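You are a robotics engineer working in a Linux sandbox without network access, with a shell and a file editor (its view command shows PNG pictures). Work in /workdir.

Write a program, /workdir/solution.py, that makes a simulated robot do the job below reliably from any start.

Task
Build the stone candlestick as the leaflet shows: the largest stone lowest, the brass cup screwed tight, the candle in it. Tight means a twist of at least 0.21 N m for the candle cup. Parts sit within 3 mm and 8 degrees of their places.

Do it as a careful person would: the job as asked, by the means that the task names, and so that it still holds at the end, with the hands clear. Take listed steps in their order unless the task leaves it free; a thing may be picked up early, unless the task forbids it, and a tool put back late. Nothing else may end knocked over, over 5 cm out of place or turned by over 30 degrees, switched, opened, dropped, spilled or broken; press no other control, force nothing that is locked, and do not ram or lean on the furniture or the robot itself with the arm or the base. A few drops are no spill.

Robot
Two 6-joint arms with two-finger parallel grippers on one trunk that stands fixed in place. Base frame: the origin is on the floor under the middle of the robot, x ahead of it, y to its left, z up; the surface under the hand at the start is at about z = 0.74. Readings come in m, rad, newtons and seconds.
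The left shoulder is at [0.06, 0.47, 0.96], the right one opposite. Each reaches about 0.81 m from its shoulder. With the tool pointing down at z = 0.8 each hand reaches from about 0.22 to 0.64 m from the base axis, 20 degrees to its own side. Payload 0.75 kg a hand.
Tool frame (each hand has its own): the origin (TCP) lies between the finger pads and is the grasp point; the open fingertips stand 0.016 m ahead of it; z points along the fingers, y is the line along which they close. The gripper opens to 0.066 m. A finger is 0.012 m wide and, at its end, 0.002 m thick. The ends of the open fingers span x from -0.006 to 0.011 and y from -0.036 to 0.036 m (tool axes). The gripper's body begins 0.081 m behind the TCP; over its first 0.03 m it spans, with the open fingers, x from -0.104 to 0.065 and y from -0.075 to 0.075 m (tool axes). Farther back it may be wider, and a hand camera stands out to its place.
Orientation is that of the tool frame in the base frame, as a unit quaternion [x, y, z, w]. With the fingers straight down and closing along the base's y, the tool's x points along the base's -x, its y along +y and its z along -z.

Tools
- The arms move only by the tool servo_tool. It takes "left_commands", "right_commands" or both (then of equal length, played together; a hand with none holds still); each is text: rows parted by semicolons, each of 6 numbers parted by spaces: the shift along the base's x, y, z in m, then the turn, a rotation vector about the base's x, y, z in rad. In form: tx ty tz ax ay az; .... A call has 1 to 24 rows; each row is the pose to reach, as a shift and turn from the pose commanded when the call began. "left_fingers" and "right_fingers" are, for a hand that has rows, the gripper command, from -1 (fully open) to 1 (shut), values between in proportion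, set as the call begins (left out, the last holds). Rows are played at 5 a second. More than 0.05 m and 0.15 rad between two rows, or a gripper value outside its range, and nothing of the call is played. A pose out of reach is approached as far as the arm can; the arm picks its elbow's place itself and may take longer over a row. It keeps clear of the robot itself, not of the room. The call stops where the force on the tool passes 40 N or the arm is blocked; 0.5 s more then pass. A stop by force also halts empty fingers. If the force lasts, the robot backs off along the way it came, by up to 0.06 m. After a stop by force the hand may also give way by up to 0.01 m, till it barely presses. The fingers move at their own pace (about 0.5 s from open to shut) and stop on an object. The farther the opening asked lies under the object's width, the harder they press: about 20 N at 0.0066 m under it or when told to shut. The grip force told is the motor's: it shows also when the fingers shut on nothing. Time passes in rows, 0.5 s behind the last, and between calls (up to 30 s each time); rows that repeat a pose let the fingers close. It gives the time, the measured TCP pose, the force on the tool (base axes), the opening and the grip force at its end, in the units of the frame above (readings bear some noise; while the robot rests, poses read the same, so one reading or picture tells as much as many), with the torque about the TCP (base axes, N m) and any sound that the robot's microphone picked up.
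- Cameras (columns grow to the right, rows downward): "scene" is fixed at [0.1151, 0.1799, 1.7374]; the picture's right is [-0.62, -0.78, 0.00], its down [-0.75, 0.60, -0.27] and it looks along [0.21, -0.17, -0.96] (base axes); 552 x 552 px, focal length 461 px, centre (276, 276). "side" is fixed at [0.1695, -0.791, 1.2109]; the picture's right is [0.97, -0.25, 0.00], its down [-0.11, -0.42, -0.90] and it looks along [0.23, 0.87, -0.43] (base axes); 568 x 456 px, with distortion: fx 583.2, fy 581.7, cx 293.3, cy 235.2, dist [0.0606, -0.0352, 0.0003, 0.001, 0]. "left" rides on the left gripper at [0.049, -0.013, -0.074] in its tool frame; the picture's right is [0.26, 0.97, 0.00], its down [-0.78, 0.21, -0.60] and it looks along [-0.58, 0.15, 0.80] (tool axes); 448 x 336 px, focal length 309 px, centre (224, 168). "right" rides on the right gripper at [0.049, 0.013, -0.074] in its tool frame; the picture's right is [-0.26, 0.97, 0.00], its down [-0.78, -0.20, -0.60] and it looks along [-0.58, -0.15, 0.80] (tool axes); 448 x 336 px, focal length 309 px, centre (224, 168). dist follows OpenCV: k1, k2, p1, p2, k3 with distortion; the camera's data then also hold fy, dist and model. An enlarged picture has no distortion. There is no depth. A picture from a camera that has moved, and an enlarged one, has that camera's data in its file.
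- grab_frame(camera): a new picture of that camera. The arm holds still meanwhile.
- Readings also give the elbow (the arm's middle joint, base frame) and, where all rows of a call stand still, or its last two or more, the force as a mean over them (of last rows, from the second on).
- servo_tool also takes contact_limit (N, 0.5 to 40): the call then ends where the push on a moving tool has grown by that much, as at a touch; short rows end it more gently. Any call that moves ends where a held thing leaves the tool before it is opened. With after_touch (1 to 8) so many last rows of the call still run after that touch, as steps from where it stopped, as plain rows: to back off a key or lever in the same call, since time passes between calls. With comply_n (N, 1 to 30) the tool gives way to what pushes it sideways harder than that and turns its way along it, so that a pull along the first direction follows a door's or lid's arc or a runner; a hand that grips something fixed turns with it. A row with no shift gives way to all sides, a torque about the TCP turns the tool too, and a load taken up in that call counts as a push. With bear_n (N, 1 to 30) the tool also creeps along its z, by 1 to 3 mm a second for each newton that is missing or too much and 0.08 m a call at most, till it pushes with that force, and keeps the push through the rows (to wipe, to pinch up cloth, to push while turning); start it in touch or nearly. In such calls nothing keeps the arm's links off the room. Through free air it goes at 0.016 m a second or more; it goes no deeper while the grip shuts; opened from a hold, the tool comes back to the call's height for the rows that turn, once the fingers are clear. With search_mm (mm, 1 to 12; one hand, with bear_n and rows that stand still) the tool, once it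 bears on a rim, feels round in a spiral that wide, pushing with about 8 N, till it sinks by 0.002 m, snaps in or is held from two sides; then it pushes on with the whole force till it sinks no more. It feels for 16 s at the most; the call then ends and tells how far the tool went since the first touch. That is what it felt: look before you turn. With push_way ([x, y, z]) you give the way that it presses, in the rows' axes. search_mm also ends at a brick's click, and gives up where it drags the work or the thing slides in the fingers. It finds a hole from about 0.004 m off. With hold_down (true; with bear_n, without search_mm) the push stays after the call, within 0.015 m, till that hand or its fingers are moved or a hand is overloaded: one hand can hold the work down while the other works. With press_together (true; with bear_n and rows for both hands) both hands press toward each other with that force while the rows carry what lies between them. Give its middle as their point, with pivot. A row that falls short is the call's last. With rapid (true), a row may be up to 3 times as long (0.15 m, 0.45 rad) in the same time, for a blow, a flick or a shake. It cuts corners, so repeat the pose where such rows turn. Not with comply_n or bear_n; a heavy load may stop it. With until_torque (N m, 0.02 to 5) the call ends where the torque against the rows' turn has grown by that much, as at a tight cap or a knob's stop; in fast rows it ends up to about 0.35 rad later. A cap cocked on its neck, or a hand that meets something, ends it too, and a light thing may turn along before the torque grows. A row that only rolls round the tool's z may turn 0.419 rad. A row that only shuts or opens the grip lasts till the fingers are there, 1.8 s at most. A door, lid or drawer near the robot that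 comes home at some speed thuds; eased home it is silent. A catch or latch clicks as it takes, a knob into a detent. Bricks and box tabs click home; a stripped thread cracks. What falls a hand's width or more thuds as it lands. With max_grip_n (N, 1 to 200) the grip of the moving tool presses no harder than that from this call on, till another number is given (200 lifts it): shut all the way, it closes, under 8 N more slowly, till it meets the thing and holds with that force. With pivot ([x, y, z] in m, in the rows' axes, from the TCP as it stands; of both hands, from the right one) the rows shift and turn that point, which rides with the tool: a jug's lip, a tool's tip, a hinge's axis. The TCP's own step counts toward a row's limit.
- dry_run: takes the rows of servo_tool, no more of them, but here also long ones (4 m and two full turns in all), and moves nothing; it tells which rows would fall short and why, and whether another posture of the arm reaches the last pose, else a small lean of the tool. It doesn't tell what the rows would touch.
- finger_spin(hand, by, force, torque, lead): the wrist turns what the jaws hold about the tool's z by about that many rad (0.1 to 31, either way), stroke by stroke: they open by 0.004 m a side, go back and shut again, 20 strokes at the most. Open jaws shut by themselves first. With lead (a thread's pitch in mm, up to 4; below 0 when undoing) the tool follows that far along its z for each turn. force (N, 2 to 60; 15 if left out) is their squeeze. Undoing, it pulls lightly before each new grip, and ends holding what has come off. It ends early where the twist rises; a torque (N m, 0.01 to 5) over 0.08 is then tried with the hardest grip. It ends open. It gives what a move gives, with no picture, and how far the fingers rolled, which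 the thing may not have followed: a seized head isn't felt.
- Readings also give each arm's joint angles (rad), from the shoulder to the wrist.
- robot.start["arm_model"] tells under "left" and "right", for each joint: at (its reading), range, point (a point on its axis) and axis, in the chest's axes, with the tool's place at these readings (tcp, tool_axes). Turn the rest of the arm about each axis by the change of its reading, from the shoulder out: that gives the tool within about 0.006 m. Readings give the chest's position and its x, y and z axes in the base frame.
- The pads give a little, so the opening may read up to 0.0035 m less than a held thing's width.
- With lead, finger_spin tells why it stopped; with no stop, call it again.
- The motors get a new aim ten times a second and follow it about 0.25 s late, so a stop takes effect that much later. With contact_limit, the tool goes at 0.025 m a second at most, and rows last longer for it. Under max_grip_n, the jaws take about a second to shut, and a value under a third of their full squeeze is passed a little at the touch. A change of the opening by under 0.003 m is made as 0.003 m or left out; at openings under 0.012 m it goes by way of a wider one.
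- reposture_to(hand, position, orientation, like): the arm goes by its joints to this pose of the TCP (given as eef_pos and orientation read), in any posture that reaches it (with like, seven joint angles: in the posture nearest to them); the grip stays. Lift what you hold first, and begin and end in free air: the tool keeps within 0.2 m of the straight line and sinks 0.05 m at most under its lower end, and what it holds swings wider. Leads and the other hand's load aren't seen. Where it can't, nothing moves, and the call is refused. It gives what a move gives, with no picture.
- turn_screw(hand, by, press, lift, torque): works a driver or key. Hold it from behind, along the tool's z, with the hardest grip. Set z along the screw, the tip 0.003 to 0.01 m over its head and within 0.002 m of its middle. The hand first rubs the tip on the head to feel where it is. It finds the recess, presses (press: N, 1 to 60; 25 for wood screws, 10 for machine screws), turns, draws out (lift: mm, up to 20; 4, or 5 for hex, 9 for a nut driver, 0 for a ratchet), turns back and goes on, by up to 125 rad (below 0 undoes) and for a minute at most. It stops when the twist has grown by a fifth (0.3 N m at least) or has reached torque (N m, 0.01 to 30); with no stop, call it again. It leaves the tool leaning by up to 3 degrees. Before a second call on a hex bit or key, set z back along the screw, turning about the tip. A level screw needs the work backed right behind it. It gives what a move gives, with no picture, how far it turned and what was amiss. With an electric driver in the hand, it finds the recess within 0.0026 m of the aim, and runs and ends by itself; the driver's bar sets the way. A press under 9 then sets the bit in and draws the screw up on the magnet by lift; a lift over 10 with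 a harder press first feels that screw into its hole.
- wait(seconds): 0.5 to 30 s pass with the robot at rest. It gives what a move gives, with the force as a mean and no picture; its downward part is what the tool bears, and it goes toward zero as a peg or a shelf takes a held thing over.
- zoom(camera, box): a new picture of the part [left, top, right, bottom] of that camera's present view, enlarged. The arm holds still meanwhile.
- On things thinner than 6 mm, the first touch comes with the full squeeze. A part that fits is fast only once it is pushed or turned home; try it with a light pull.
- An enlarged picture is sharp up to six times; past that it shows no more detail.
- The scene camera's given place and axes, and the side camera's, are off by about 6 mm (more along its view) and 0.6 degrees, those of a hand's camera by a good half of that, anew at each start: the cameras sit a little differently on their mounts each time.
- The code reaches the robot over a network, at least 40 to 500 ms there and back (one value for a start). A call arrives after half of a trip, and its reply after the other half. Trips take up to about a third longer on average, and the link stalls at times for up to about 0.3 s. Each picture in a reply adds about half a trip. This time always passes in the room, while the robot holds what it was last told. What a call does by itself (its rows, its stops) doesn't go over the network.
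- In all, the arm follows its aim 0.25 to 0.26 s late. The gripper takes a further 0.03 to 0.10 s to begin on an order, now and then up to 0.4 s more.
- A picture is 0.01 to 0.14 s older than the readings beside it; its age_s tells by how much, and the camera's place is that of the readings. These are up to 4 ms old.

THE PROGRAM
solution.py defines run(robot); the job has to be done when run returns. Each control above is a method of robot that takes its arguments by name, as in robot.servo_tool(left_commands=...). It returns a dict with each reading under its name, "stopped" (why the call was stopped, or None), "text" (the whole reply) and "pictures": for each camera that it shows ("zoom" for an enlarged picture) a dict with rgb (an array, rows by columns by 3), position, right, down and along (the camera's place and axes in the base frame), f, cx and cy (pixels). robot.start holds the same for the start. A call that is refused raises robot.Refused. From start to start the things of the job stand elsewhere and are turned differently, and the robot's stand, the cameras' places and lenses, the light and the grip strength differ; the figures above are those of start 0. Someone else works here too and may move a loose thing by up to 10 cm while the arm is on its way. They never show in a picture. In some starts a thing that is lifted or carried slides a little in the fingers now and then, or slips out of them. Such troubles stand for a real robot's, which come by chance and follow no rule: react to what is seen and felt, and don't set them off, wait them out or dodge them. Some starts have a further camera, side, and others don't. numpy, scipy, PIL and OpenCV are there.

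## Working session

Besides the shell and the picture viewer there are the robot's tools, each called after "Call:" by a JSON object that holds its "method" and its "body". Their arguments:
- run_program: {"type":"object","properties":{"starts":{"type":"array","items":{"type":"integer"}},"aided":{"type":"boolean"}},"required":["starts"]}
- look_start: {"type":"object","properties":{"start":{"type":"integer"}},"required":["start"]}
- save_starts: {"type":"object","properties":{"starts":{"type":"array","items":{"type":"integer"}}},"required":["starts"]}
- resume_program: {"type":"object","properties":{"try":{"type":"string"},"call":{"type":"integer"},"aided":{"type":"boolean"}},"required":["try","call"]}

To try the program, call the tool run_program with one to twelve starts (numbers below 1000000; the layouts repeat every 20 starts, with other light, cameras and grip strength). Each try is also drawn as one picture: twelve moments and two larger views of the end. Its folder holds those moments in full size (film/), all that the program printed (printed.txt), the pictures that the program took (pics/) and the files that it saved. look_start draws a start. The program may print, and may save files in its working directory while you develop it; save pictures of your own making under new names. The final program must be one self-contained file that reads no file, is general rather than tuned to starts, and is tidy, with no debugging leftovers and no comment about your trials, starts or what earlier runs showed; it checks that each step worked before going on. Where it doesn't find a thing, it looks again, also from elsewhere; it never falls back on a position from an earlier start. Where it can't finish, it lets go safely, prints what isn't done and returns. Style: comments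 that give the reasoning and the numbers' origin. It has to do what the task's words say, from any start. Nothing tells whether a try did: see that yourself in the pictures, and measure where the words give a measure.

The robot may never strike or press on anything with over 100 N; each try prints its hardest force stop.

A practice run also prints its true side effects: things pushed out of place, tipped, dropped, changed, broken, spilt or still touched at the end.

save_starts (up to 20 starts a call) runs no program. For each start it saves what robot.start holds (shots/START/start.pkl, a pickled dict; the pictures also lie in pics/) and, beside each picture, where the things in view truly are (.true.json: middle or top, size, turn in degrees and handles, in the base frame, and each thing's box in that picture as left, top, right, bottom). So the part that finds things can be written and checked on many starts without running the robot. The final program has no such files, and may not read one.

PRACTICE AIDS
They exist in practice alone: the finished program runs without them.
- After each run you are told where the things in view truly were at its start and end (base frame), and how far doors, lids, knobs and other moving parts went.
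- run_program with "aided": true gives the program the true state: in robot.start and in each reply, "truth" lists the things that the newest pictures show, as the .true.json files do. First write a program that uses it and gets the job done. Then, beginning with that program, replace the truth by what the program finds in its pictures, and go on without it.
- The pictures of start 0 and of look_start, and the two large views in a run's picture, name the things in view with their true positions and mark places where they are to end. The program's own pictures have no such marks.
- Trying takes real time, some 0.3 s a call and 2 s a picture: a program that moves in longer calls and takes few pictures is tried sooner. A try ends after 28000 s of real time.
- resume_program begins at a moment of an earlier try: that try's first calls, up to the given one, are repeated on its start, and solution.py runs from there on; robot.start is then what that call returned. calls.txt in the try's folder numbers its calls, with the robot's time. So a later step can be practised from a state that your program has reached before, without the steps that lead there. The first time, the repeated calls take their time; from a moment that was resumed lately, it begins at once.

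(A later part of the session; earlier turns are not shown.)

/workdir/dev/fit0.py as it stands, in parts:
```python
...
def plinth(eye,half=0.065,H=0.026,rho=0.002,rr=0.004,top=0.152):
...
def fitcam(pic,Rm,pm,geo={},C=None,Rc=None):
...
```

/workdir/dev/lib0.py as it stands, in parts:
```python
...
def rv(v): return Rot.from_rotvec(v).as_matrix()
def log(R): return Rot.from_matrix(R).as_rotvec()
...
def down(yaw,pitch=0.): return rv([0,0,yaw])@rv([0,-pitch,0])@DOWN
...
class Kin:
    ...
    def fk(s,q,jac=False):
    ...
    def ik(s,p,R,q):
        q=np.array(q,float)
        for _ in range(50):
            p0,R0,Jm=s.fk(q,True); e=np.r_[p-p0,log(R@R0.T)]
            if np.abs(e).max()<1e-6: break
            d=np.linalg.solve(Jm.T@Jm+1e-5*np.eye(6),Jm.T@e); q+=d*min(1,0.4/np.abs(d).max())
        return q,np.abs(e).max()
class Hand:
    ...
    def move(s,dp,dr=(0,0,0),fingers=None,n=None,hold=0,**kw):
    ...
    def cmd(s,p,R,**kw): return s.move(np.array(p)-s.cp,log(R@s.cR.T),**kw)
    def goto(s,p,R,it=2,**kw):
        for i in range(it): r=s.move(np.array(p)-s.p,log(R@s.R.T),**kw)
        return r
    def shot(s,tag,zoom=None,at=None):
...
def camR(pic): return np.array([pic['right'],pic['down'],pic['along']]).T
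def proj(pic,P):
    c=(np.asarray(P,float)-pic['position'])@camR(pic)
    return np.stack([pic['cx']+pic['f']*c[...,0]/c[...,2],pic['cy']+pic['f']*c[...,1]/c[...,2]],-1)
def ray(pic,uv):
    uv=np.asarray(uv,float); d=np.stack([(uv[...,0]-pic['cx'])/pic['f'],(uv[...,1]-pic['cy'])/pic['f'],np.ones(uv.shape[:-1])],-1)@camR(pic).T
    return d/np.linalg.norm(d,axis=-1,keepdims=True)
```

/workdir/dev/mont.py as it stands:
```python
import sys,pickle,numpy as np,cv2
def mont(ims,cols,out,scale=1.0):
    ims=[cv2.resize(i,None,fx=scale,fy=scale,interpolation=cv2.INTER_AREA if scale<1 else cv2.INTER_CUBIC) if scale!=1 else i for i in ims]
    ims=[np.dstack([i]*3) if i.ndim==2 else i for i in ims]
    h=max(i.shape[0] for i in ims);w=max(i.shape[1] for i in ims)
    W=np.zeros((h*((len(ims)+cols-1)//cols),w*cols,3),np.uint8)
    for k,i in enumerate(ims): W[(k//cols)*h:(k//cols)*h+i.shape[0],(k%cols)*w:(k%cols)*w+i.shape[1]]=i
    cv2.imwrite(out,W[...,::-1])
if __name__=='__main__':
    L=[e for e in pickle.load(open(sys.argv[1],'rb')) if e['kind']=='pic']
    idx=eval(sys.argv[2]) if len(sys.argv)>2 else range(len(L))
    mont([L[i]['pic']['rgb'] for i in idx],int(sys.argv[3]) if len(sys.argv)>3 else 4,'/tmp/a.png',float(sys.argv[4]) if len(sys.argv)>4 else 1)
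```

```bash
cd /workdir
cat > dev/t3.py <<'E'
from fit0 import *
import json,glob
np.set_printoptions(precision=2,suppress=True,linewidth=220)
out={}
for s,run in((10,'004'),(13,'005'),(14,'005'),(15,'005'),(6,'005')):
    A=pickle.load(open(f'runs/{run}_start{s}/log.pkl','rb'))
    t=[t for t in json.load(open(f'shots/{s}/pics/000_scene.true.json'))['things']+json.load(open(f'shots/{s}/pics/000_side.true.json'))['things'] if t['name']=='slate plinth'][0]
    L=[e for e in A if e['kind']=='pic' and e['tag']=='plinth']
    Rm=rv([0,0,np.radians(t['yaw'])]); pm=np.array([*t['centre'][:2],0.74]); o=[]
    for e in L:
        C,Rc,d=fitcam(e['pic'],Rm,pm,dict(H=0.026,rho=0.003)); m=np.median(abs(d['res'])); fr=np.mean(abs(d['res'])<0.5)
        pic=e['pic']
        if fr>0.7: o.append(dict(side=e['side'],q=e['q'],p=e['p'],R=e['R'],F=e['F'],T=e['T'],C=Rm@C+pm,Rc=Rm@Rc,C0=pic['position'],Rc0=camR(pic),pm=pm))
    print(s,len(L),len(o)); out[s]=(pickle.load(open(f'shots/{s}/start.pkl','rb'))['arm_model'],o)
pickle.dump(out,open('/tmp/cal.pkl','wb'))
E
python3 dev/t3.py
cat > dev/t4.py <<'E'
from fit0 import *
np.set_printoptions(precision=2,suppress=True,linewidth=220)
D=pickle.load(open('/tmp/cal.pkl','rb'))
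def torques(kin,q,R):
    p,_,Jm=kin.fk(q,True); A=Jm[3:].T
    Rr=np.eye(3); t=np.zeros(3); P=[]
    for i in range(6):
        P.append(Rr@kin.pt[i]+t); r=rv(kin.ax[i]*(q[i]-kin.at[i])); t=t+Rr@(kin.pt[i]-r@kin.pt[i]); Rr=Rr@r
    ms=[(0.8,0.7*P[2]+0.3*P[1],1),(0.74,0.5*(P[2]+P[4]),2),(0.95,p+R@[-0.015,0,-0.115],5)]
    return np.array([sum(A[j]@np.cross(c-P[j],[0,0,-9.81*m]) for m,c,l in ms if l>=j) for j in range(6)]),Jm
for s,(am,o) in D.items():
  for side in('left','right'):
    kin=Kin(am[side]); E=[e for e in o if e['side']==side]
    for mode in (0,1,2):
        rows=[];b=[]
        for e in E:
            tau,Jm=torques(kin,e['q'],e['R']); 
            X=e['pm']+[0,0,0.04]
            dR=e['Rc']@e['Rc0'].T; w=log(dR); 
            # twist about the plinth
            X0=e['C0']+dR.T@(X-e['C']); v=X-X0
            def tw(Jv,Jw,p): return np.vstack([Jv+np.cross(Jw.T,X0-p).T,Jw])
            Jq=tw(Jm[:3],Jm[3:],e['p'])
            Jc=tw(np.c_[e['R'],0*e['R']],np.c_[0*e['R'],e['R']],e['C0'])
            Jb=tw(np.c_[np.eye(3),np.zeros((3,3))],np.c_[np.zeros((3,3)),np.eye(3)],e['pm'])
            cols=[Jq*0.03,Jc*np.r_[[0.003]*3,[0.006]*3],Jb*np.r_[[0.004]*3,0.003,0.003,0.01]]
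            if mode>=1: cols.append(Jq*tau*np.array([0,0.005,0.01,0.03,0.03,0.03]))
            if mode>=2: cols.append(Jq*np.tanh(tau/0.03)*np.array([0,0.01,0.01,0.01,0.01,0.01]))
            W=1/np.r_[[0.0004]*3,[0.0015]*3]
            rows.append(np.hstack(cols)*W[:,None]); b.append(np.r_[v,w]*W)
        M=np.vstack(rows); b=np.concatenate(b); x=np.linalg.solve(M.T@M+np.eye(M.shape[1]),M.T@b); r=((b-M@x).reshape(-1,6)/W)
        print(s,side[0],mode,'rms',r[:,:3].std(0)*1000,np.degrees(r[:,3:].std(0)),end=' ')
        if mode==1: print('off',np.degrees(x[:6]*0.03),'cam',x[6:9]*3,np.degrees(x[9:12]*0.006),'base',x[12:15]*4,np.degrees(x[15:18]*[.003,.003,.01]),'c',x[19:24]*np.array([5,10,30,30,30]),end='')
        print()
E
python3 dev/t4.py
```

```text
10 16 16
13 44 43
14 44 44
15 44 43
6 44 44
10 l 0 rms [0.46 0.31 0.56] [0.08 0.05 0.04] 
10 l 1 rms [0.43 0.28 0.51] [0.07 0.03 0.04] off [ 0.23  1.13 -0.43 -1.74  0.8   1.1 ] cam [-0.18  0.44 -3.06] [-0.04 -0.1  -0.05] base [1.38 0.34 1.25] [ 0.12 -0.16 -0.36] c [-1.21  1.61 11.28  7.06 -2.42]
10 l 2 rms [0.44 0.3  0.48] [0.06 0.04 0.04] 
10 r 0 rms [0.24 0.32 0.29] [0.04 0.09 0.03] 
10 r 1 rms [0.23 0.28 0.28] [0.03 0.07 0.04] off [ 0.83  0.33  0.33 -2.29 -1.08  0.76] cam [ 2.65 -3.21  4.74] [ 0.08 -0.84  0.07] base [-2.    0.11 -0.31] [-0.34 -0.21 -0.19] c [-0.2  -1.52  0.14  1.74  0.54]
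10 r 2 rms [0.24 0.29 0.25] [0.03 0.07 0.04] 
13 l 0 rms [0.3  0.27 0.36] [0.14 0.09 0.04] 
13 l 1 rms [0.3  0.25 0.37] [0.13 0.09 0.04] off [-1.13 -0.22  0.71  3.4   0.21 -0.65] cam [-2.47 -3.1   2.61] [ 0.24 -0.06  0.08] base [-1.45  2.28 -2.85] [-0.25  0.21  0.04] c [ 0.05 -4.31  1.39  4.42 -9.42]
13 l 2 rms [0.3  0.25 0.37] [0.13 0.08 0.04] 
13 r 0 rms [0.24 0.37 0.53] [0.11 0.13 0.06] 
13 r 1 rms [0.22 0.3  0.45] [0.1  0.12 0.06] off [-1.37 -0.13 -1.11  3.67  1.53 -2.52] cam [ 0.21  2.14 -1.39] [ 0.01 -0.27 -0.13] base [ 2.36 -1.34 -5.5 ] [ 0.08 -0.01  0.41] c [ -0.12   4.26  -7.93 -13.31   1.84]
13 r 2 rms [0.22 0.31 0.45] [0.1  0.12 0.06] 
14 l 0 rms [0.4  0.28 0.39] [0.11 0.07 0.06] 
14 l 1 rms [0.33 0.27 0.37] [0.1  0.08 0.06] off [ 0.63  0.56  0.42 -2.72  1.58 -1.67] cam [-0.04 -0.03 -2.19] [-0.48 -0.45  0.09] base [ 2.76 -1.1  -1.62] [ 0.07  0.05 -0.38] c [ -0.37  -3.55   2.7    5.23 -13.9 ]
14 l 2 rms [0.3  0.25 0.37] [0.09 0.08 0.06] 
14 r 0 rms [0.25 0.25 0.47] [0.17 0.09 0.03] 
14 r 1 rms [0.26 0.25 0.45] [0.16 0.09 0.04] off [-0.04 -0.33  0.79 -0.57  0.63 -0.41] cam [ 1.84  0.77 -2.11] [ 0.24 -0.17 -0.05] base [ 0.63  2.1  -5.11] [ 0.08  0.02 -0.2 ] c [ 0.13 -2.58 -3.04 -3.53 -7.64]
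14 r 2 rms [0.26 0.25 0.46] [0.16 0.09 0.04] 
15 l 0 rms [0.19 0.33 0.25] [0.16 0.08 0.06] 
15 l 1 rms [0.22 0.31 0.26] [0.15 0.07 0.06] off [ 1.19  0.84 -0.75 -3.02  0.13  1.77] cam [-2.41  0.98  0.34] [-0.07 -0.04 -0.05] base [-1.06  1.77 -0.9 ] [ 0.04 -0.19 -0.21] c [-0.37 -0.54  5.73  3.45 -5.73]
15 l 2 rms [0.23 0.3  0.27] [0.15 0.07 0.06] 
15 r 0 rms [0.26 0.33 0.42] [0.1  0.09 0.05] 
15 r 1 rms [0.24 0.33 0.42] [0.1  0.09 0.05] off [ 1.57  0.45 -0.84 -5.09 -0.08  2.86] cam [ 2.25  1.79 -2.51] [-0.2  -0.18  0.12] base [-2.33  2.68 -1.53] [ 0.02  0.01 -0.61] c [-0.18  1.84  5.03 -1.43 -8.64]
15 r 2 rms [0.22 0.32 0.42] [0.1  0.09 0.05] 
6 l 0 rms [0.24 0.24 0.31] [0.09 0.11 0.03] 
6 l 1 rms [0.25 0.23 0.3 ] [0.09 0.11 0.03] off [ 0.33  0.07  0.19 -0.77 -1.66 -0.56] cam [ 4.71  0.89 -7.36] [ 0.13  0.21 -0.02] base [-5.53  1.85 -1.42] [-0.27  0.16  0.72] c [ 0.06 -2.26  1.22  4.35  2.47]
6 l 2 rms [0.24 0.22 0.31] [0.09 0.11 0.04] 
6 r 0 rms [0.28 0.26 0.66] [0.23 0.16 0.05] 
6 r 1 rms [0.27 0.28 0.64] [0.22 0.16 0.04] off [ 0.76  0.11  0.3  -1.54 -0.67 -2.26] cam [ 2.54  1.87 -3.68] [ 0.05  0.13 -0.12] base [-1.12 -1.2  -3.23] [0.05 0.14 0.13] c [ -0.37  -0.82  -0.65  -1.25 -19.89]
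6 r 2 rms [0.25 0.28 0.65] [0.21 0.15 0.04] 
```

```bash
cd /workdir
cat > solution.py <<'E'
import sys; sys.path.insert(0,'/workdir/dev')
from fit0 import *
def run(robot):
    LOG=[]; L=Hand(robot,'left',LOG); Rr=Hand(robot,'right',LOG)
    rng=np.random.default_rng(1)
    L.cmd([0.3,0.35,1.05],down(0)); Rr.cmd([0.3,-0.35,1.05],down(0))
    for H in (L,Rr):
        sg=1 if H is L else -1
        for f in (-1,-0.5,0,0.5,1):
            H.move([0,0,0],fingers=f,hold=3); H.shot('finger'); H.shot('fingerz',2)
        H.move([0,0,0],fingers=-1,hold=3)
        for p0,R0 in (([0.35,0.03*sg,0.96],down(-sg*1.0)),([0.35,0.0,0.96],down(-sg*0.2,0.43))):
            H.cmd(p0,R0)
            for k in range(25):
                a=[0.02,0.005,0.002][k%3]
                H.cmd(np.array(p0)+rng.uniform(-a,a,3)*[0.6,0.6,1],rv(rng.uniform(-a,a,3))@R0,hold=k%2*2)
            for k in range(8): H.move([0,0,-0.003])
            H.move([0,0,0],hold=5)
            for k in range(8): H.move([0,0,0.003])
        H.cmd([0.3,0.35*sg,1.05],down(0))
    pickle.dump(LOG,open('log.pkl','wb'))
E
cat > dev/t5.py <<'E'
from fit0 import *
import glob
import matplotlib; matplotlib.use('Agg'); import matplotlib.pyplot as plt
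E
python3 dev/t5.py
```

```text
Traceback (most recent call last):
  File "/workdir/dev/t5.py", line 3, in <module>
    import matplotlib; matplotlib.use('Agg'); import matplotlib.pyplot as plt
    ^^^^^^^^^^^^^^^^^
ModuleNotFoundError: No module named 'matplotlib'
```

Call:
{"method": "run_program", "body": {"starts": [10,11]}}

```text
start 10: the program ran to its end; ended at 221 s after 208 calls; force stops 0; side effects: none; picture: runs/006_start10/film.png
truly, at the start (base frame, m): slate plinth middle [0.447, -0.103, 0.816], turned -128.0 degrees; drilled stone middle [0.428, 0.07, 0.757], turned 122.0 degrees; drilled stone middle [0.413, 0.329, 0.759], turned 98.0 degrees; drilled stone middle [0.293, -0.123, 0.75], turned 168.0 degrees; drilled stone middle [0.294, -0.048, 0.749], turned -24.0 degrees; drilled stone middle [0.33, 0.179, 0.757], turned 77.0 degrees; wooden collar middle [0.325, -0.278, 0.761], turned 86.0 degrees; drip dish middle [0.409, -0.289, 0.76], turned 86.0 degrees; candle middle [0.409, -0.374, 0.798], turned 86.0 degrees; candle cup middle [0.319, -0.368, 0.765], turned 86.0 degrees; fittings board middle [0.367, -0.326, 0.752], turned -94.0 degrees; stone board middle [0.335, 0.224, 0.744], turned -103.0 degrees; leaflet middle [0.716, -0.066, 0.873], turned -107.0 degrees
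truly, at the end (base frame, m): slate plinth middle [0.447, -0.103, 0.816], turned -128.0 degrees; drilled stone middle [0.428, 0.07, 0.757], turned 122.0 degrees; drilled stone middle [0.413, 0.329, 0.759], turned 98.0 degrees; drilled stone middle [0.293, -0.123, 0.75], turned 168.0 degrees; drilled stone middle [0.294, -0.048, 0.749], turned -24.0 degrees; drilled stone middle [0.33, 0.179, 0.757], turned 77.0 degrees; wooden collar middle [0.325, -0.278, 0.761], turned 86.0 degrees; drip dish middle [0.409, -0.289, 0.76], turned 86.0 degrees; candle middle [0.409, -0.374, 0.798], turned 86.0 degrees; candle cup middle [0.319, -0.368, 0.765], turned 86.0 degrees; fittings board middle [0.367, -0.326, 0.752], turned -94.0 degrees; stone board middle [0.335, 0.224, 0.744], turned -103.0 degrees; towel middle [0.602, 0.491, 0.761], its own corners [[0.707, 0.514, 0.758], [0.707, 0.43, 0.749], [0.558, 0.519, 0.742], [0.51, 0.624, 0.743]], 26% lying open

start 11: the program ran to its end; ended at 203 s after 208 calls; force stops 0; side effects: none; picture: runs/006_start11/film.png
truly, at the start (base frame, m): slate plinth middle [0.372, -0.114, 0.816], turned -12.0 degrees; drilled stone middle [0.498, 0.045, 0.753], turned -169.0 degrees; drilled stone middle [0.369, 0.359, 0.751], turned -96.0 degrees; drilled stone middle [0.351, 0.058, 0.758], turned -15.0 degrees; drilled stone middle [0.493, 0.231, 0.749], turned 112.0 degrees; drilled stone middle [0.395, 0.157, 0.757], turned -94.0 degrees; wooden collar middle [0.317, -0.281, 0.761], turned 91.0 degrees; drip dish middle [0.402, -0.285, 0.76], turned 91.0 degrees; candle middle [0.408, -0.37, 0.798], turned 91.0 degrees; candle cup middle [0.363, -0.344, 0.765], turned -99.0 degrees; stone board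 middle [0.355, 0.173, 0.744], turned -78.0 degrees; fittings board middle [0.362, -0.325, 0.752], turned -89.0 degrees
truly, at the end (base frame, m): slate plinth middle [0.348, -0.069, 0.816], turned -11.0 degrees; drilled stone middle [0.498, 0.045, 0.753], turned -169.0 degrees; drilled stone middle [0.369, 0.359, 0.751], turned -96.0 degrees; drilled stone middle [0.351, 0.058, 0.758], turned -15.0 degrees; drilled stone middle [0.493, 0.231, 0.749], turned 112.0 degrees; drilled stone middle [0.395, 0.157, 0.757], turned -94.0 degrees; wooden collar middle [0.317, -0.281, 0.761], turned 91.0 degrees; drip dish middle [0.402, -0.285, 0.76], turned 91.0 degrees; candle middle [0.408, -0.37, 0.798], turned 91.0 degrees; candle cup middle [0.363, -0.344, 0.765], turned -99.0 degrees; fittings board middle [0.362, -0.325, 0.752], turned -89.0 degrees; stone board middle [0.355, 0.173, 0.744], turned -78.0 degrees; towel middle [0.602, 0.491, 0.761], its own corners [[0.707, 0.514, 0.758], [0.707, 0.43, 0.749], [0.558, 0.519, 0.742], [0.51, 0.624, 0.743]], 26% lying open
```

```bash
cd /workdir; cat > dev/t5.py <<'E'
from fit0 import *
np.set_printoptions(precision=1,suppress=True,linewidth=220)
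s=10
A=pickle.load(open(f'runs/006_start{s}/log.pkl','rb')); am=pickle.load(open(f'shots/{s}/start.pkl','rb'))['arm_model']
kin=Kin(am['right']); M=[e for e in A if e['kind']=='move' and e['side']=='right']
qp=None
for i,e in enumerate(M[:52]):
    q,_=kin.ik(e['p'],e['R'],e['q']); qc,err=kin.ik(e['cp'],e['cR'],e['q'])
    if qp is not None and i>5: print('dcmd',np.round((qc-qcp)*1000).astype(int),'dq',np.round((q-qp)*1000).astype(int),'lag',np.round((qc-q)*1000).astype(int),'mm',(e['cp']-e['p'])*1000,e['F'], np.round(np.abs(q-e['q']).max()*1000,1))
    qp=q;qcp=qc
E
python3 dev/t5.py; python3 - <<'E'
import pickle,numpy as np
A=pickle.load(open('runs/006_start11/log.pkl','rb'))
print(min(e['p'][2] for e in A))
E
```

```text
dcmd [0 0 0 0 0 0] dq [ 1 -1  1 -1 -1  1] lag [ 7  4  5 -6 -4  5] mm [-0.3  0.4 -2.6] [1.6 0.5 0. ] 3.1
dcmd [ 525  939 -970    0   31 -475] dq [ 522  929 -937    5   14 -471] lag [  9  13 -28 -12  14   1] mm [-0.2  3.7  1.3] [-10.5 -15.5  -4.7] 1.7
dcmd [ 11 -11  11  -3  -2   8] dq [ 10   3 -11   1  10   3] lag [  9  -1  -5 -15   2   5] mm [-1.1  1.5  1.9] [-10.1 -16.2  -4.1] 0.9
dcmd [-14  20 -39  -1  24 -12] dq [ -9  13 -30  -2  18  -7] lag [  4   7 -14 -14   7   0] mm [1.4 0.7 0.8] [-11.8 -16.7  -4.5] 3.6
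dcmd [  2 -12  34   5 -26   2] dq [ -1   2  10   3 -11  -1] lag [  6  -8  10 -12  -8   3] mm [-1.1  0.1  1.1] [3.4 6.7 4.7] 3.4
dcmd [  4 -41 108   7 -44  23] dq [  0  -8 110   9 -50  14] lag [ 10 -40   8 -14  -1  12] mm [-2.3  0.6 18.2] [12.5 18.3  1.1] 1.1
dcmd [ -1  32 -99 -15  46 -16] dq [  1  -1 -82 -15  39  -8] lag [  8  -7  -9 -14   6   4] mm [-0.8  1.3  6.5] [ -7.8 -13.   -5. ] 2.1
dcmd [  1  11 -18   5   6  -5] dq [  1   0 -19   4   5  -5] lag [  8   4  -8 -14   7   4] mm [-1.1  1.1  0.6] [-10.1 -14.1  -4.1] 1.7
dcmd [-19 -37  28  -2  -9 -23] dq [-18   1   8   1   2 -27] lag [  7 -35  11 -16  -4   8] mm [-1.1 -1.4 14.8] [10.2 14.7  2.2] 1.5
dcmd [19 26 -5  3 -4 24] dq [17  0  3 -2 -5 25] lag [  8  -9   3 -11  -3   7] mm [-1.8  1.1  3.5] [ -7.9 -11.9  -4.2] 2.3
dcmd [  0  11 -16   1   4   1] dq [ 1  0 -9  1  2  1] lag [  7   2  -4 -11   0   7] mm [-0.9  1.6  0. ] [-10.7 -16.3  -5.1] 2.2
dcmd [ 10 -24  55   2 -34  27] dq [  9  -2  51  -1 -35  26] lag [  8 -20   1  -8   0   8] mm [-2.2  1.3 10.3] [ 9.2 13.1  3.2] 1.6
dcmd [-19  18 -60   3  45 -39] dq [-15  -1 -26   5  24 -32] lag [  4  -1 -33 -10  21   0] mm [ 1.2  2.2 10.5] [-5.4 -9.  -4.9] 2.3
dcmd [  9   3   7  -5 -10  10] dq [  6   1 -12  -3   6   5] lag [  7   1 -14 -13   5   6] mm [-0.1  2.2  3.8] [ -8.4 -15.   -5. ] 1.2
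dcmd [ 12 -34  53 -14 -24  -5] dq [ 11  -2  39 -10 -18  -2] lag [  8 -32   0 -17   0   3] mm [-0.7  0.7 16.5] [13.  18.   1.7] 2.5
dcmd [-15  47 -71  19  28  -2] dq [ -9   5 -56  14  22   0] lag [  2  10 -14 -11   6   1] mm [ 1.6  0.9 -0.9] [-11.7 -17.1  -4.3] 2.0
dcmd [  3 -12  18  -6  -5   9] dq [-1  1  0  1  1 -1] lag [  6  -3   4 -18   0  12] mm [-0.4 -0.9  0.5] [4.9 6.8 3.1] 1.8
dcmd [  0  -2  18   8 -33   6] dq [  0   2  19  -1 -26   6] lag [ 7 -7  3 -8 -6 12] mm [-1.3  1.5  2.8] [5.4 7.  2.9] 1.6
dcmd [ -6  13 -32  -5  41 -18] dq [ -2  -1 -19   0  33  -8] lag [  3   7 -10 -14   2   2] mm [ 1.8  0.8 -0.9] [-12.2 -17.2  -4.8] 1.9
dcmd [ 3 -9  6 -4  0  8] dq [-1  2  0 -2 -2 -1] lag [  7  -4  -4 -16   3  11] mm [-0.5  0.7  3.5] [6.2 8.1 5.2] 2.1
dcmd [  2  -6 -50  -2  69  20] dq [  2   0 -45  -3  69  23] lag [  7 -10  -9 -15   3   8] mm [-0.2  1.3  8. ] [-6.3 -9.6 -6.6] 2.5
dcmd [ -1  -7  59   8 -65 -15] dq [  1   0  48   3 -59  -2] lag [  5 -17   2 -11  -4  -4] mm [-0.3  0.8  8.3] [ 8.2 10.5  3.2] 1.4
dcmd [-1 13 -5 -5 -9 -6] dq [ 1  1 -3 -2  2 -6] lag [  3  -5  -1 -13 -15  -4] mm [2.6 2.2 3. ] [ -8.2 -11.4  -3.3] 2.9
dcmd [ 13 -19  27 -15  -1  17] dq [ 10  -2  25 -13 -14   4] lag [  6 -22   1 -15  -2   8] mm [-0.   0.3 11.2] [ 9.3 14.6  2.7] 1.1
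dcmd [-11  27 -48  18  16 -12] dq [ -6   0 -38  14  15  -5] lag [  1   5  -9 -11  -1   1] mm [ 2.4  0.7 -0.1] [-11.4 -16.4  -4.4] 1.6
dcmd [  0 -12  30  -3 -20  -1] dq [ -2  -1  32  -3 -28  -3] lag [  4  -6 -11 -11   7   3] mm [0.7 0.5 6.3] [ 7.3 10.9  4.3] 1.8
dcmd [-16  17 -25  21   2  -7] dq [-15   6 -26  19   9  -3] lag [ 3  6 -9 -9  0 -1] mm [ 1.5  1.3 -0.3] [-12.  -16.2  -4.4] 0.7
dcmd [  0   0   9   0 -10   0] dq [ 0  2 -2  0 -4  0] lag [ 3  4  2 -9 -6 -1] mm [ 0.8  0.3 -3. ] [1.1 3.3 4.4] 1.5
dcmd [  0   0   9   0 -10   0] dq [ -1   0  10   3 -14   0] lag [  4   5   1 -12  -1  -1] mm [ 0.4 -0.2 -2.9] [2.5 3.5 5.8] 0.9
dcmd [  0   1   9   0 -10   0] dq [ -1   1  11   1 -10  -1] lag [  5   4  -1 -13  -1   0] mm [ 0.3  0.2 -2.2] [1.9 5.  5.5] 2.7
dcmd [ 0  1  9  0 -9  0] dq [ 1  1 10 -1 -8 -2] lag [  4   4  -2 -12  -2   1] mm [ 0.7  0.6 -1.7] [3.1 5.7 4.6] 2.3
dcmd [ 0  1  9  0 -9  0] dq [  0  -2  10   0 -12   1] lag [  4   7  -4 -12   1   0] mm [ 0.3  0.5 -2.9] [2.9 4.4 4.6] 1.0
dcmd [ 0  1  8  0 -9  0] dq [  0   1  13   0 -13   0] lag [  4   8  -8 -12   5   0] mm [ 0.5  0.5 -1.7] [2.3 5.  4.7] 2.3
dcmd [ 0  1  8  0 -9  0] dq [ 0  1  3 -1 -6  0] lag [  4   8  -3 -11   2   0] mm [ 0.1  0.2 -3.1] [2.2 2.3 5.4] 1.0
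dcmd [ 0  1  8  0 -9  0] dq [-1  1  6  2 -7 -3] lag [  5   8  -1 -13   0   3] mm [-0.   0.1 -4. ] [2.1 2.9 4.9] 2.1
dcmd [0 0 0 0 0 0] dq [ 0  0  2  0 -2  0] lag [  5   8  -3 -13   2   3] mm [-0.   0.1 -3.3] [1.1 1.7 5.2] 2.2
dcmd [ 0 -1 -8  0  9  0] dq [ 0  1 -1 -1  3  0] lag [  5   6 -10 -12   9   3] mm [0.1 0.4 0. ] [-5.  -6.4 -0.8] 1.9
dcmd [ 0 -1 -8  0  9  0] dq [ 1  0  0 -1  7  1] lag [  4   4 -18 -11  11   2] mm [1.  1.5 3. ] [ -6.8 -10.3  -2.1] 1.1
dcmd [ 0 -1 -8  0  9  0] dq [-1  0 -6  2  9  1] lag [  5   3 -20 -13  11   1] mm [1.2 2.  4.3] [ -9.4 -12.7  -4.7] 1.1
dcmd [ 0 -1 -9  0  9  0] dq [  0   1 -14  -1  11   1] lag [  5   2 -15 -12   9   1] mm [0.8 1.3 3.5] [ -9.6 -13.9  -3.9] 1.5
dcmd [ 0 -1 -9  0  9  0] dq [-1  0 -7  1  8 -1] lag [  5   1 -17 -13  10   1] mm [0.7 1.6 4.6] [ -9.  -13.5  -4.4] 1.2
dcmd [ 0 -1 -9  0 10  0] dq [ 0 -1 -9  0 10  0] lag [  5   1 -17 -13  10   1] mm [0.8 1.6 4.4] [ -9.8 -13.6  -5.2] 1.1
dcmd [ 0  0 -9  0 10  0] dq [ 0  1 -8 -1 10  0] lag [  5   0 -19 -12   9   1] mm [0.9 1.9 5.4] [ -9.5 -13.   -5. ] 1.5
dcmd [ 0  0 -9  0 10  0] dq [  0   0 -13  -1  11  -1] lag [  5   0 -15 -11   8   2] mm [0.6 1.4 4.7] [ -9.4 -13.3  -4.4] 1.1
dcmd [ 167 -126  267 -394 -374 1060] dq [ 172  -99  268 -408 -381 1059] lag [ -1 -27 -16   3  15   3] mm [ 0.6  0.9 19.5] [ 4.5  8.7 -3.2] 2.2
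dcmd [ 24  25   7 -17 -30  48] dq [ 22   0   1 -14 -15  48] lag [  1  -2 -10   0   1   3] mm [0.2 2.6 4.4] [1.3 2.6 2.5] 2.8
0.9162
```

```bash
cd /workdir; cat > dev/t5.py <<'E'
from fit0 import *
np.set_printoptions(precision=2,suppress=True,linewidth=220)
s=11
A=pickle.load(open(f'runs/006_start{s}/log.pkl','rb')); am=pickle.load(open(f'shots/{s}/start.pkl','rb'))['arm_model']
kin=Kin(am['left']); M=[e for e in A if e['kind']=='move' and e['side']=='left']
qp=None
f=lambda v:' '.join(f'{int(round(x)):4d}' for x in v)
for i,e in enumerate(M[:52]):
    q,_=kin.ik(e['p'],e['R'],e['q']); qc,err=kin.ik(e['cp'],e['cR'],e['q'])
    Jm=kin.fk(q,True)[2]; tau=-Jm.T@np.r_[e['F'],e['T']]
    if qp is not None and i>5: print('dcmd',f((qc-qcp)*1000),'| dq',f((q-qp)*1000),'| lag',f((qc-q)*1000),'| tau',f(tau*100))
    qp=q;qcp=qc
E
python3 dev/t5.py
```

```text
dcmd    0    0    0    0    0    0 | dq    0    0    0    0    0    0 | lag    6   -4   17  -12  -18    2 | tau    9  -41  171    7  131    2
dcmd  525  939 -970    0   31 -475 | dq  524  895 -887    5  -10 -471 | lag    7   41  -66  -17   23   -3 | tau    1 -129 -431   13 -319   -4
dcmd   -6  -27   95  -16  -57   -7 | dq    0    6   48   -9  -33   -9 | lag    1    7  -19  -24   -1   -2 | tau   11  219  313   -2  152    1
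dcmd    1   32 -106   21   60    3 | dq    0   21  -94   14   53   -3 | lag    2   19  -31  -17    7    5 | tau  -80 -232 -517  -15 -354   -1
dcmd    5  -10   21   -6  -10    4 | dq    0    0    0    0    0    0 | lag    7    9   -9  -23   -3    9 | tau  -43  133   39  -13  -44    0
dcmd   15    2  -39    5   30   35 | dq   16    1  -39   -2   34   35 | lag    7   10   -9  -15   -6    9 | tau   41 -186 -483   12 -354    1
dcmd  -21    1   29   -6  -27  -35 | dq  -19    4   11    0  -19  -27 | lag    5    8    9  -21  -14    1 | tau   11  220  168    4   24   -6
dcmd    6    7  -12    1   10    3 | dq    3    5    0   -3    1    1 | lag    7    9   -3  -16   -5    4 | tau    4 -143 -371   -4 -270   -3
dcmd   11  -46   87   14  -54   22 | dq    9   -3   72   13  -42   13 | lag    9  -34   12  -15  -18   13 | tau   59  145  514   25  386    7
dcmd  -11   48 -101  -14   65  -22 | dq   -3    3  -71  -12   45  -11 | lag    2   12  -18  -16    2    1 | tau    1 -210 -501   -7 -353   -6
dcmd    1  -12   31   -2  -18   -1 | dq    0    0   15    0  -10   -1 | lag    3    0   -3  -18   -6    1 | tau  -11  190  266  -16  135   -4
dcmd   19   51 -134    7  104   17 | dq   14   30 -104    4   85   16 | lag    8   20  -33  -16   12    3 | tau   12 -233 -525   19 -391    2
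dcmd  -16  -34  102   -3  -85  -17 | dq  -11   -2   66    0  -63  -19 | lag    3  -11    3  -19  -10    4 | tau   -1  110  308   -3  232   -4
dcmd   -3  -14   26   -4  -15   -1 | dq   -4    0   31   -2  -20   -3 | lag    4  -25   -1  -21   -4    6 | tau   26   65  395    2  334    2
dcmd  -21   24  -50   19   14   -4 | dq  -20    1  -37   15    8    0 | lag    3   -2  -15  -17    2    3 | tau  -44 -267 -427   -9 -259   -4
dcmd   12  -26   53  -13  -15   -8 | dq    8    0   37  -10   -4   -3 | lag    8  -28    2  -19  -10   -2 | tau   24  124  503   -5  404   -4
dcmd    7   10  -16   -3    6    9 | dq    4    0   -2    1    0   -1 | lag   11  -18  -12  -23   -4    8 | tau    0 -280 -260    1  -79    4
dcmd    0   18  -13    3  -25   -3 | dq    2    0  -29   -3   -7    0 | lag    9    0    4  -18  -22    5 | tau   13 -184 -461    2 -367    6
dcmd    3  -29   42   -3   12    6 | dq    3   -1   41   -4   -3    4 | lag    9  -28    5  -17   -7    6 | tau   42  131  498    5  409    3
dcmd   -5    7  -21    0   10   -5 | dq    0   -1  -14    1   12    1 | lag    4  -20   -2  -17   -8    0 | tau  -51 -204 -217  -30  -82   -1
dcmd  -11   39  -32    1  -26    1 | dq  -10    8  -25    2  -22   -1 | lag    3   11   -9  -18  -12    3 | tau  -39 -222 -512  -10 -400   -3
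dcmd   12  -27   19    0   28    2 | dq    7    0   -3   -2   21   -2 | lag    9  -16   13  -16   -6    6 | tau   31   97  224   11  185    0
dcmd   -1  -16   21   -2   -6   -1 | dq    0    1   18    0    4    0 | lag    8  -33   16  -18  -15    5 | tau   38  157  460   10  351    0
dcmd   24   -1   33   -3  -42   28 | dq   23   -4   36   -1  -43   22 | lag   10  -30   13  -20  -14   11 | tau   40  108  409   12  315    7
dcmd  -29    7  -51    2   57  -28 | dq  -23    3  -31    1   44  -19 | lag    4  -25   -7  -19   -1    3 | tau  -16 -258 -230   -7  -66   -4
dcmd    6   -3   20    0  -21    0 | dq   -1   -1    1    1   -7   -1 | lag   10  -26   12  -20  -15    3 | tau   56   69  223   21  162    1
dcmd   -5  -17   51   -4  -24  -17 | dq   -1    1   40   -2  -17  -21 | lag    6  -44   23  -22  -22    6 | tau   27  118  544    6  439   -5
dcmd    0    1    9    0   -9    0 | dq    0   -6   23    1  -20    1 | lag    7  -36    8  -23  -11    6 | tau  -13   92  517   -5  418   -4
dcmd    0    1    8    0   -9    0 | dq    0   -1    9   -1   -6    0 | lag    7  -35    7  -23  -15    6 | tau   17  133  543    5  420   -1
dcmd    0    1    8    0   -9    0 | dq    0   -3   15   -1  -14    0 | lag    6  -31    0  -22  -10    6 | tau  -64   90  456  -23  360   -2
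dcmd    0    1    8    0   -9    0 | dq    0    0    3    0   -7   -2 | lag    7  -30    6  -22  -12    8 | tau  -43  121  492  -19  373   -6
dcmd    0    1    8    0   -9    0 | dq   -1   -2   10    2  -10    2 | lag    7  -27    3  -23  -11    6 | tau  -15  169  504   -6  356   -1
dcmd    0    1    8    0   -9    0 | dq    1    0   14   -2  -13   -2 | lag    7  -25   -3  -22   -8    9 | tau  -42  125  510  -14  385    0
dcmd    0    2    7    0   -9    0 | dq   -1    0    4    1   -6   -1 | lag    7  -24    1  -22  -10    9 | tau  -62  167  480  -24  334   -2
dcmd    0    2    7    0   -9    0 | dq   -1   -1   11    1  -12    2 | lag    8  -21   -3  -23   -7    8 | tau  -29  163  457  -11  310    0
dcmd    0    0    0    0    0    0 | dq    0   -1    1    0   -1    0 | lag    8  -20   -5  -23   -6    8 | tau  -32  125  416  -13  294   -3
dcmd    0   -2   -7    0    9    0 | dq    0    0    0    0    0    0 | lag    8  -21  -12  -23    3    8 | tau  -61   21  293  -20  266    1
dcmd    0   -2   -7    0    9    0 | dq    0    0    0   -1    8    0 | lag    8  -22  -19  -23    4    7 | tau  -42 -237 -112  -11   41    0
dcmd    0   -1   -8    0    9    0 | dq    0   -1  -13    0   14    1 | lag    8  -23  -14  -23   -1    7 | tau   -6 -283 -206    2  -22   -4
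dcmd    0   -1   -8    0    9    0 | dq    0    1   -9   -1   11    0 | lag    7  -25  -13  -22   -3    6 | tau    6 -275 -211    7  -32   -1
dcmd    0   -1   -8    0    9    0 | dq   -1    1  -14    1   10   -1 | lag    8  -28   -7  -22   -4    7 | tau   -8 -280 -210    2  -26   -2
dcmd    0   -1   -8    0    9    0 | dq    1   -3   -2    0    5    1 | lag    7  -26  -13  -23    1    7 | tau   -9 -298 -216   -1  -21    2
dcmd    0   -1   -8    0    9    0 | dq   -1    1   -8    1    9   -1 | lag    8  -27  -14  -23    1    7 | tau  -30 -315 -213  -10  -11    0
dcmd    0   -1   -9    0    9    0 | dq    0   -1   -3    2    8    0 | lag    8  -27  -19  -25    3    8 | tau   -3 -287 -173   -1   13   -2
dcmd  157  -96  198 -368 -350 1075 | dq  160 -110  190 -379 -352 1066 | lag    5  -13  -11  -13    5   17 | tau  -54   27  240   10  170   -2
dcmd  -10   39  -35  -20    3    1 | dq   -2    2  -14  -25   -4    9 | lag   -2   24  -32   -8   13    9 | tau   83  -91 -404  -43 -309   -4
```

```bash
cd /workdir
python3 - <<'E'
import sys; sys.path.insert(0,'dev')
from lib0 import *; import cv2
from mont import mont
A=pickle.load(open('runs/006_start11/log.pkl','rb'))
L=[e for e in A if e['kind']=='pic' and e['tag']=='finger']
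print([e['gap'] for e in L])
g=lambda im:(255*(im/255.)**0.5).astype(np.uint8)
mont([g(L[i]['pic']['rgb']) for i in (0,2,5,7)],2,'/tmp/a.png',1.6)
for e in (L[0],L[5]):
    p=e['pic']; print(e['side'],np.round(e['R'].T@(p['position']-e['p']),4),np.round((e['R'].T@camR(p)).T,4).tolist())
# base plate corner by triangulation, start 10 (scene) front edge
d=pickle.load(open('shots/10/start.pkl','rb'))['pictures']['scene']
for z in (0.80,0.833,0.86):
    r=ray(d,[[100,396],[500,403]]); print(z,d['position']+r*((z-d['position'][2])/r[:,2:]))
d=pickle.load(open('shots/8/start.pkl','rb'))['pictures']['scene']
for z in (0.80,0.833,0.86):
    r=ray(d,[[10,130],[495,262]]); print(z,d['position']+r*((z-d['position'][2])/r[:,2:]))
E
```

```text
[0.0659, 0.0499, 0.0331, 0.0172, 0.0, 0.0659, 0.0499, 0.0331, 0.0172, 0.0]
left [ 0.0479 -0.014  -0.0743] [[0.2571, 0.9663, -0.0002], [-0.7745, 0.2059, -0.5983], [-0.578, 0.154, 0.8013]]
right [ 0.0487  0.0139 -0.0739] [[-0.2559, 0.9667, 0.0025], [-0.7753, -0.2036, -0.5979], [-0.5774, -0.155, 0.8015]]
0.8 [[ 0.17695558  0.29670898  0.8       ]
 [ 0.17699938 -0.38011894  0.8       ]]
0.833 [[ 0.16925535  0.28879364  0.833     ]
 [ 0.169298   -0.37039462  0.833     ]]
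0.86 [[ 0.16295516  0.28231746  0.86      ]
 [ 0.16299688 -0.36243837  0.86      ]]
0.8 [[ 0.13203202 -0.64118482  0.8       ]
 [ 0.1527098   0.45570702  0.8       ]]
0.833 [[ 0.14671793 -0.61655746  0.833     ]
 [ 0.16670846  0.44387811  0.833     ]]
0.86 [[ 0.15873368 -0.59640781  0.86      ]
 [ 0.17816192  0.4341999   0.86      ]]
```

View /tmp/a.png

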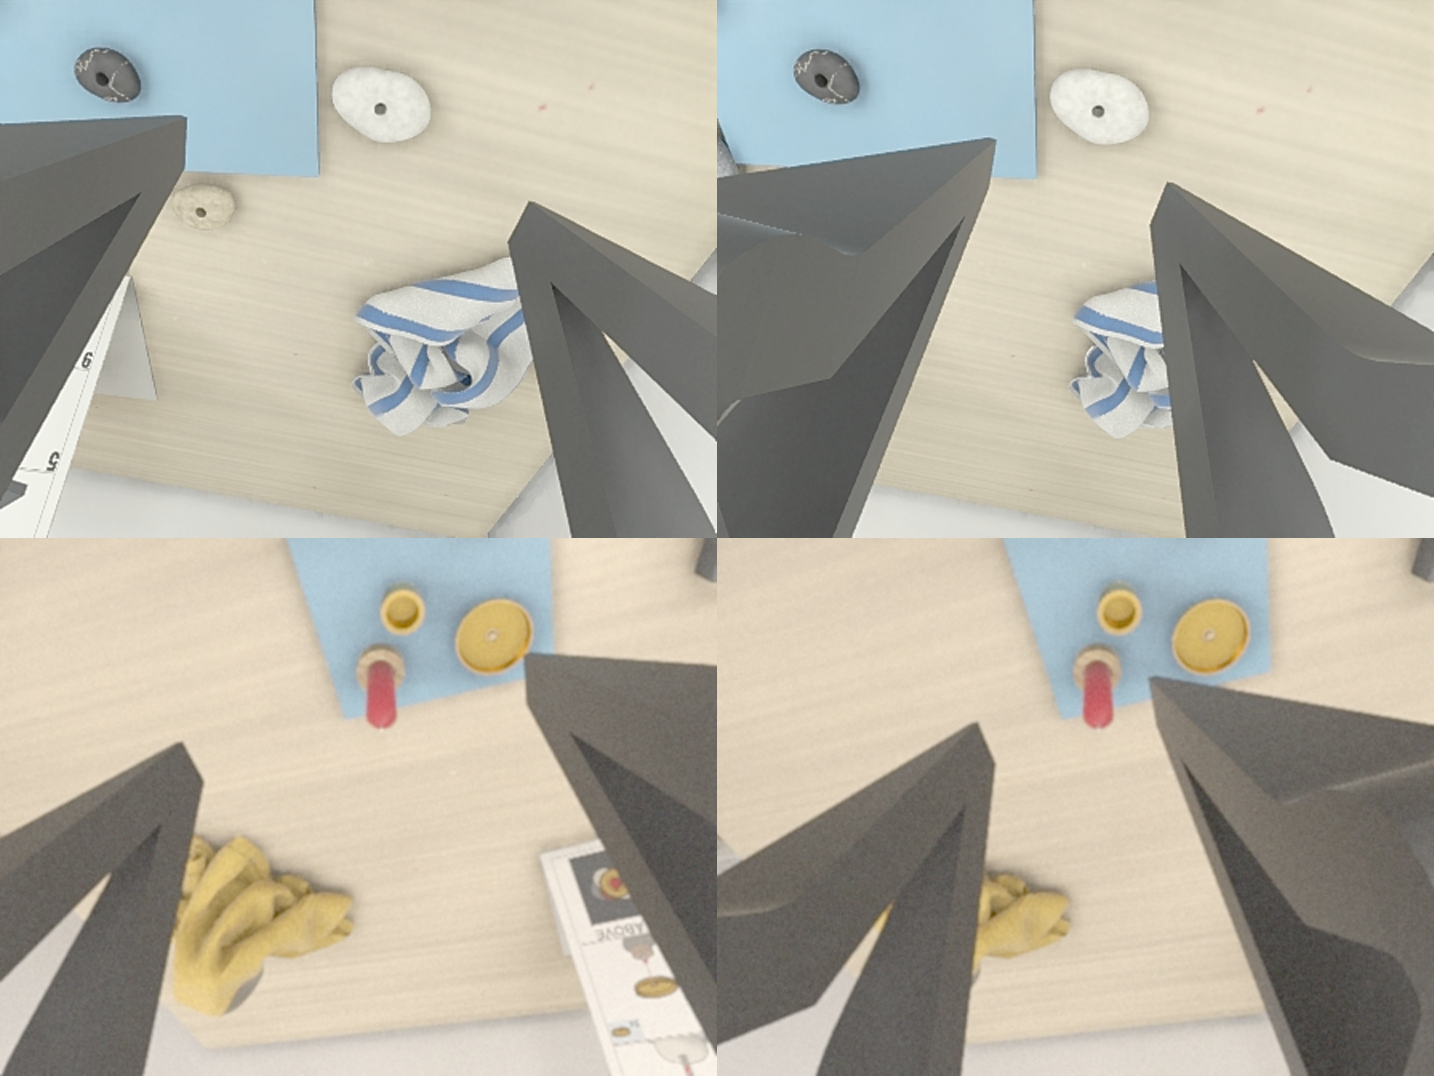

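```bash
cd /workdir
cat > solution.py <<'E'
import sys; sys.path.insert(0,'/workdir/dev')
from fit0 import *
def pose(H,target,dist,R):
    s=1 if H.side=='left' else -1
    al=np.array([-0.578,0.151*s,0.802]); c=np.array([0.049,-0.013*s,-0.074])
    return np.array(target)-R@(c+al*dist)
def ok(H,p,R,zmin):
    q,err=H.kin.ik(p,R,H.kin.at)
    q[5]=(q[5]+np.pi)%(2*np.pi)-np.pi
    return not(err>1e-4 or q[2]<0.45 or q[2]>2.7 or p[2]<zmin or p[0]<0.25 or abs(q[5])>2.7 or abs(q[3])>1 or not 0.5<q[4]<2.05)
def go(H,p,R):
    y0=np.arctan2(-H.R[1,0],-H.R[0,0]); y1=np.arctan2(-R[1,0],-R[0,0])
    az=-0.6 if H.side=='left' else 0.6
    w=lambda y:(y-az+np.pi)%(2*np.pi)-np.pi
    if abs(w(y1)-w(y0))>2.5: H.goto((H.p+p)/2,down(az+(w(y0)+w(y1))/2),it=1)
    H.goto(p,R,it=1)
def run(robot):
    LOG=[]; L=Hand(robot,'left',LOG); Rr=Hand(robot,'right',LOG)
    LOG.append(dict(kind='start',start={k:v for k,v in robot.start.items() if k!='pictures'}))
    def park(H):
        s=1 if H is L else -1
        H.goto([0.3,0.4*s,1.03],down(0),it=1); H.goto([0.24,0.62*s,1.03],down(0.7*s),it=1)
    park(L);park(Rr)
    def rec(tag,r,k): LOG.append(dict(kind='pic',tag=tag,side='scene',pic=r['pictures'][k],truth=r.get('truth')))
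    r=robot.grab_frame(camera='scene'); rec('scene',r,'scene'); sc=r['pictures']['scene']; truth=r['truth']
    for y0,y1 in((-0.5,-0.14),(-0.22,0.1),(0.02,0.34),(0.26,0.62)):
        uv=proj(sc,[[x,y,0.76] for x in(0.22,0.62) for y in(y0,y1)]); lo=np.clip(uv.min(0),0,552);hi=np.clip(uv.max(0),0,552)
        h=(hi-lo).max()/2; c=np.clip((lo+hi)/2,h,552-h)
        rec('tile',robot.zoom(camera='scene',box=[float(v) for v in (*(c-h),*(c+h))]),'zoom')
    if 'side' in robot.start['pictures']: rec('side',robot.grab_frame(camera='side'),'side')
    T={t['name']:t for t in truth}
    pl=np.array(T['slate plinth']['centre']); pl[2]=0.79
    rng=np.random.default_rng(int(pl[0]*1000))
    for H in (L,Rr):
        s=1 if H is L else -1
        H.goto([0.3,0.35*s,1.0],down(-0.3*s),it=1)
        for f in(0.5,-0.2,-1):
            H.move([0,0,0],fingers=f,hold=3); H.shot('finger')
        sh=np.array([0.06,0.47*s]); az=np.arctan2(*(pl[:2]-sh)[::-1]); c=[]
        for y in(-1.2,-0.6,0,0.6,1.2):
            for k in range(300):
                R=rv([*rng.normal(0,0.2,2),0])@down(az+y+rng.normal(0,0.2),0.05)
                p=pose(H,pl+[*rng.normal(0,0.01,2),0],rng.uniform(0.25,0.38),R)
                if ok(H,p,R,0.94): c.append((p,R)); break
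        for p,R in c: go(H,p,R); H.shot('plinth')
        for t in truth:
            if t['name'] in('leaflet','stone board','fittings board','slate plinth','towel') or 'cloth' in t['name']: continue
            cc=np.array(t['centre'])
            if (cc[1]>-0.03)!=(H is L): continue
            az=np.arctan2(*(cc[:2]-sh)[::-1])
            for n in range(2 if 'stone' in t['name'] else 1):
              for k in range(300):
                R=down(az+rng.uniform(-2,2),rng.uniform(-0.5,0.5)); d=rng.uniform(0.22,0.3); p=pose(H,cc,d,R)
                if ok(H,p,R,0.93):
                    go(H,p,R); H.shot('part %s %.3f'%(t['name'],t['size'][0]),2.0); break
        go(H,[0.3,0.35*s,1.0],down(-0.3*s)); park(H)
    pickle.dump(LOG,open('log.pkl','wb'))
E
```

```text
(no output)
```

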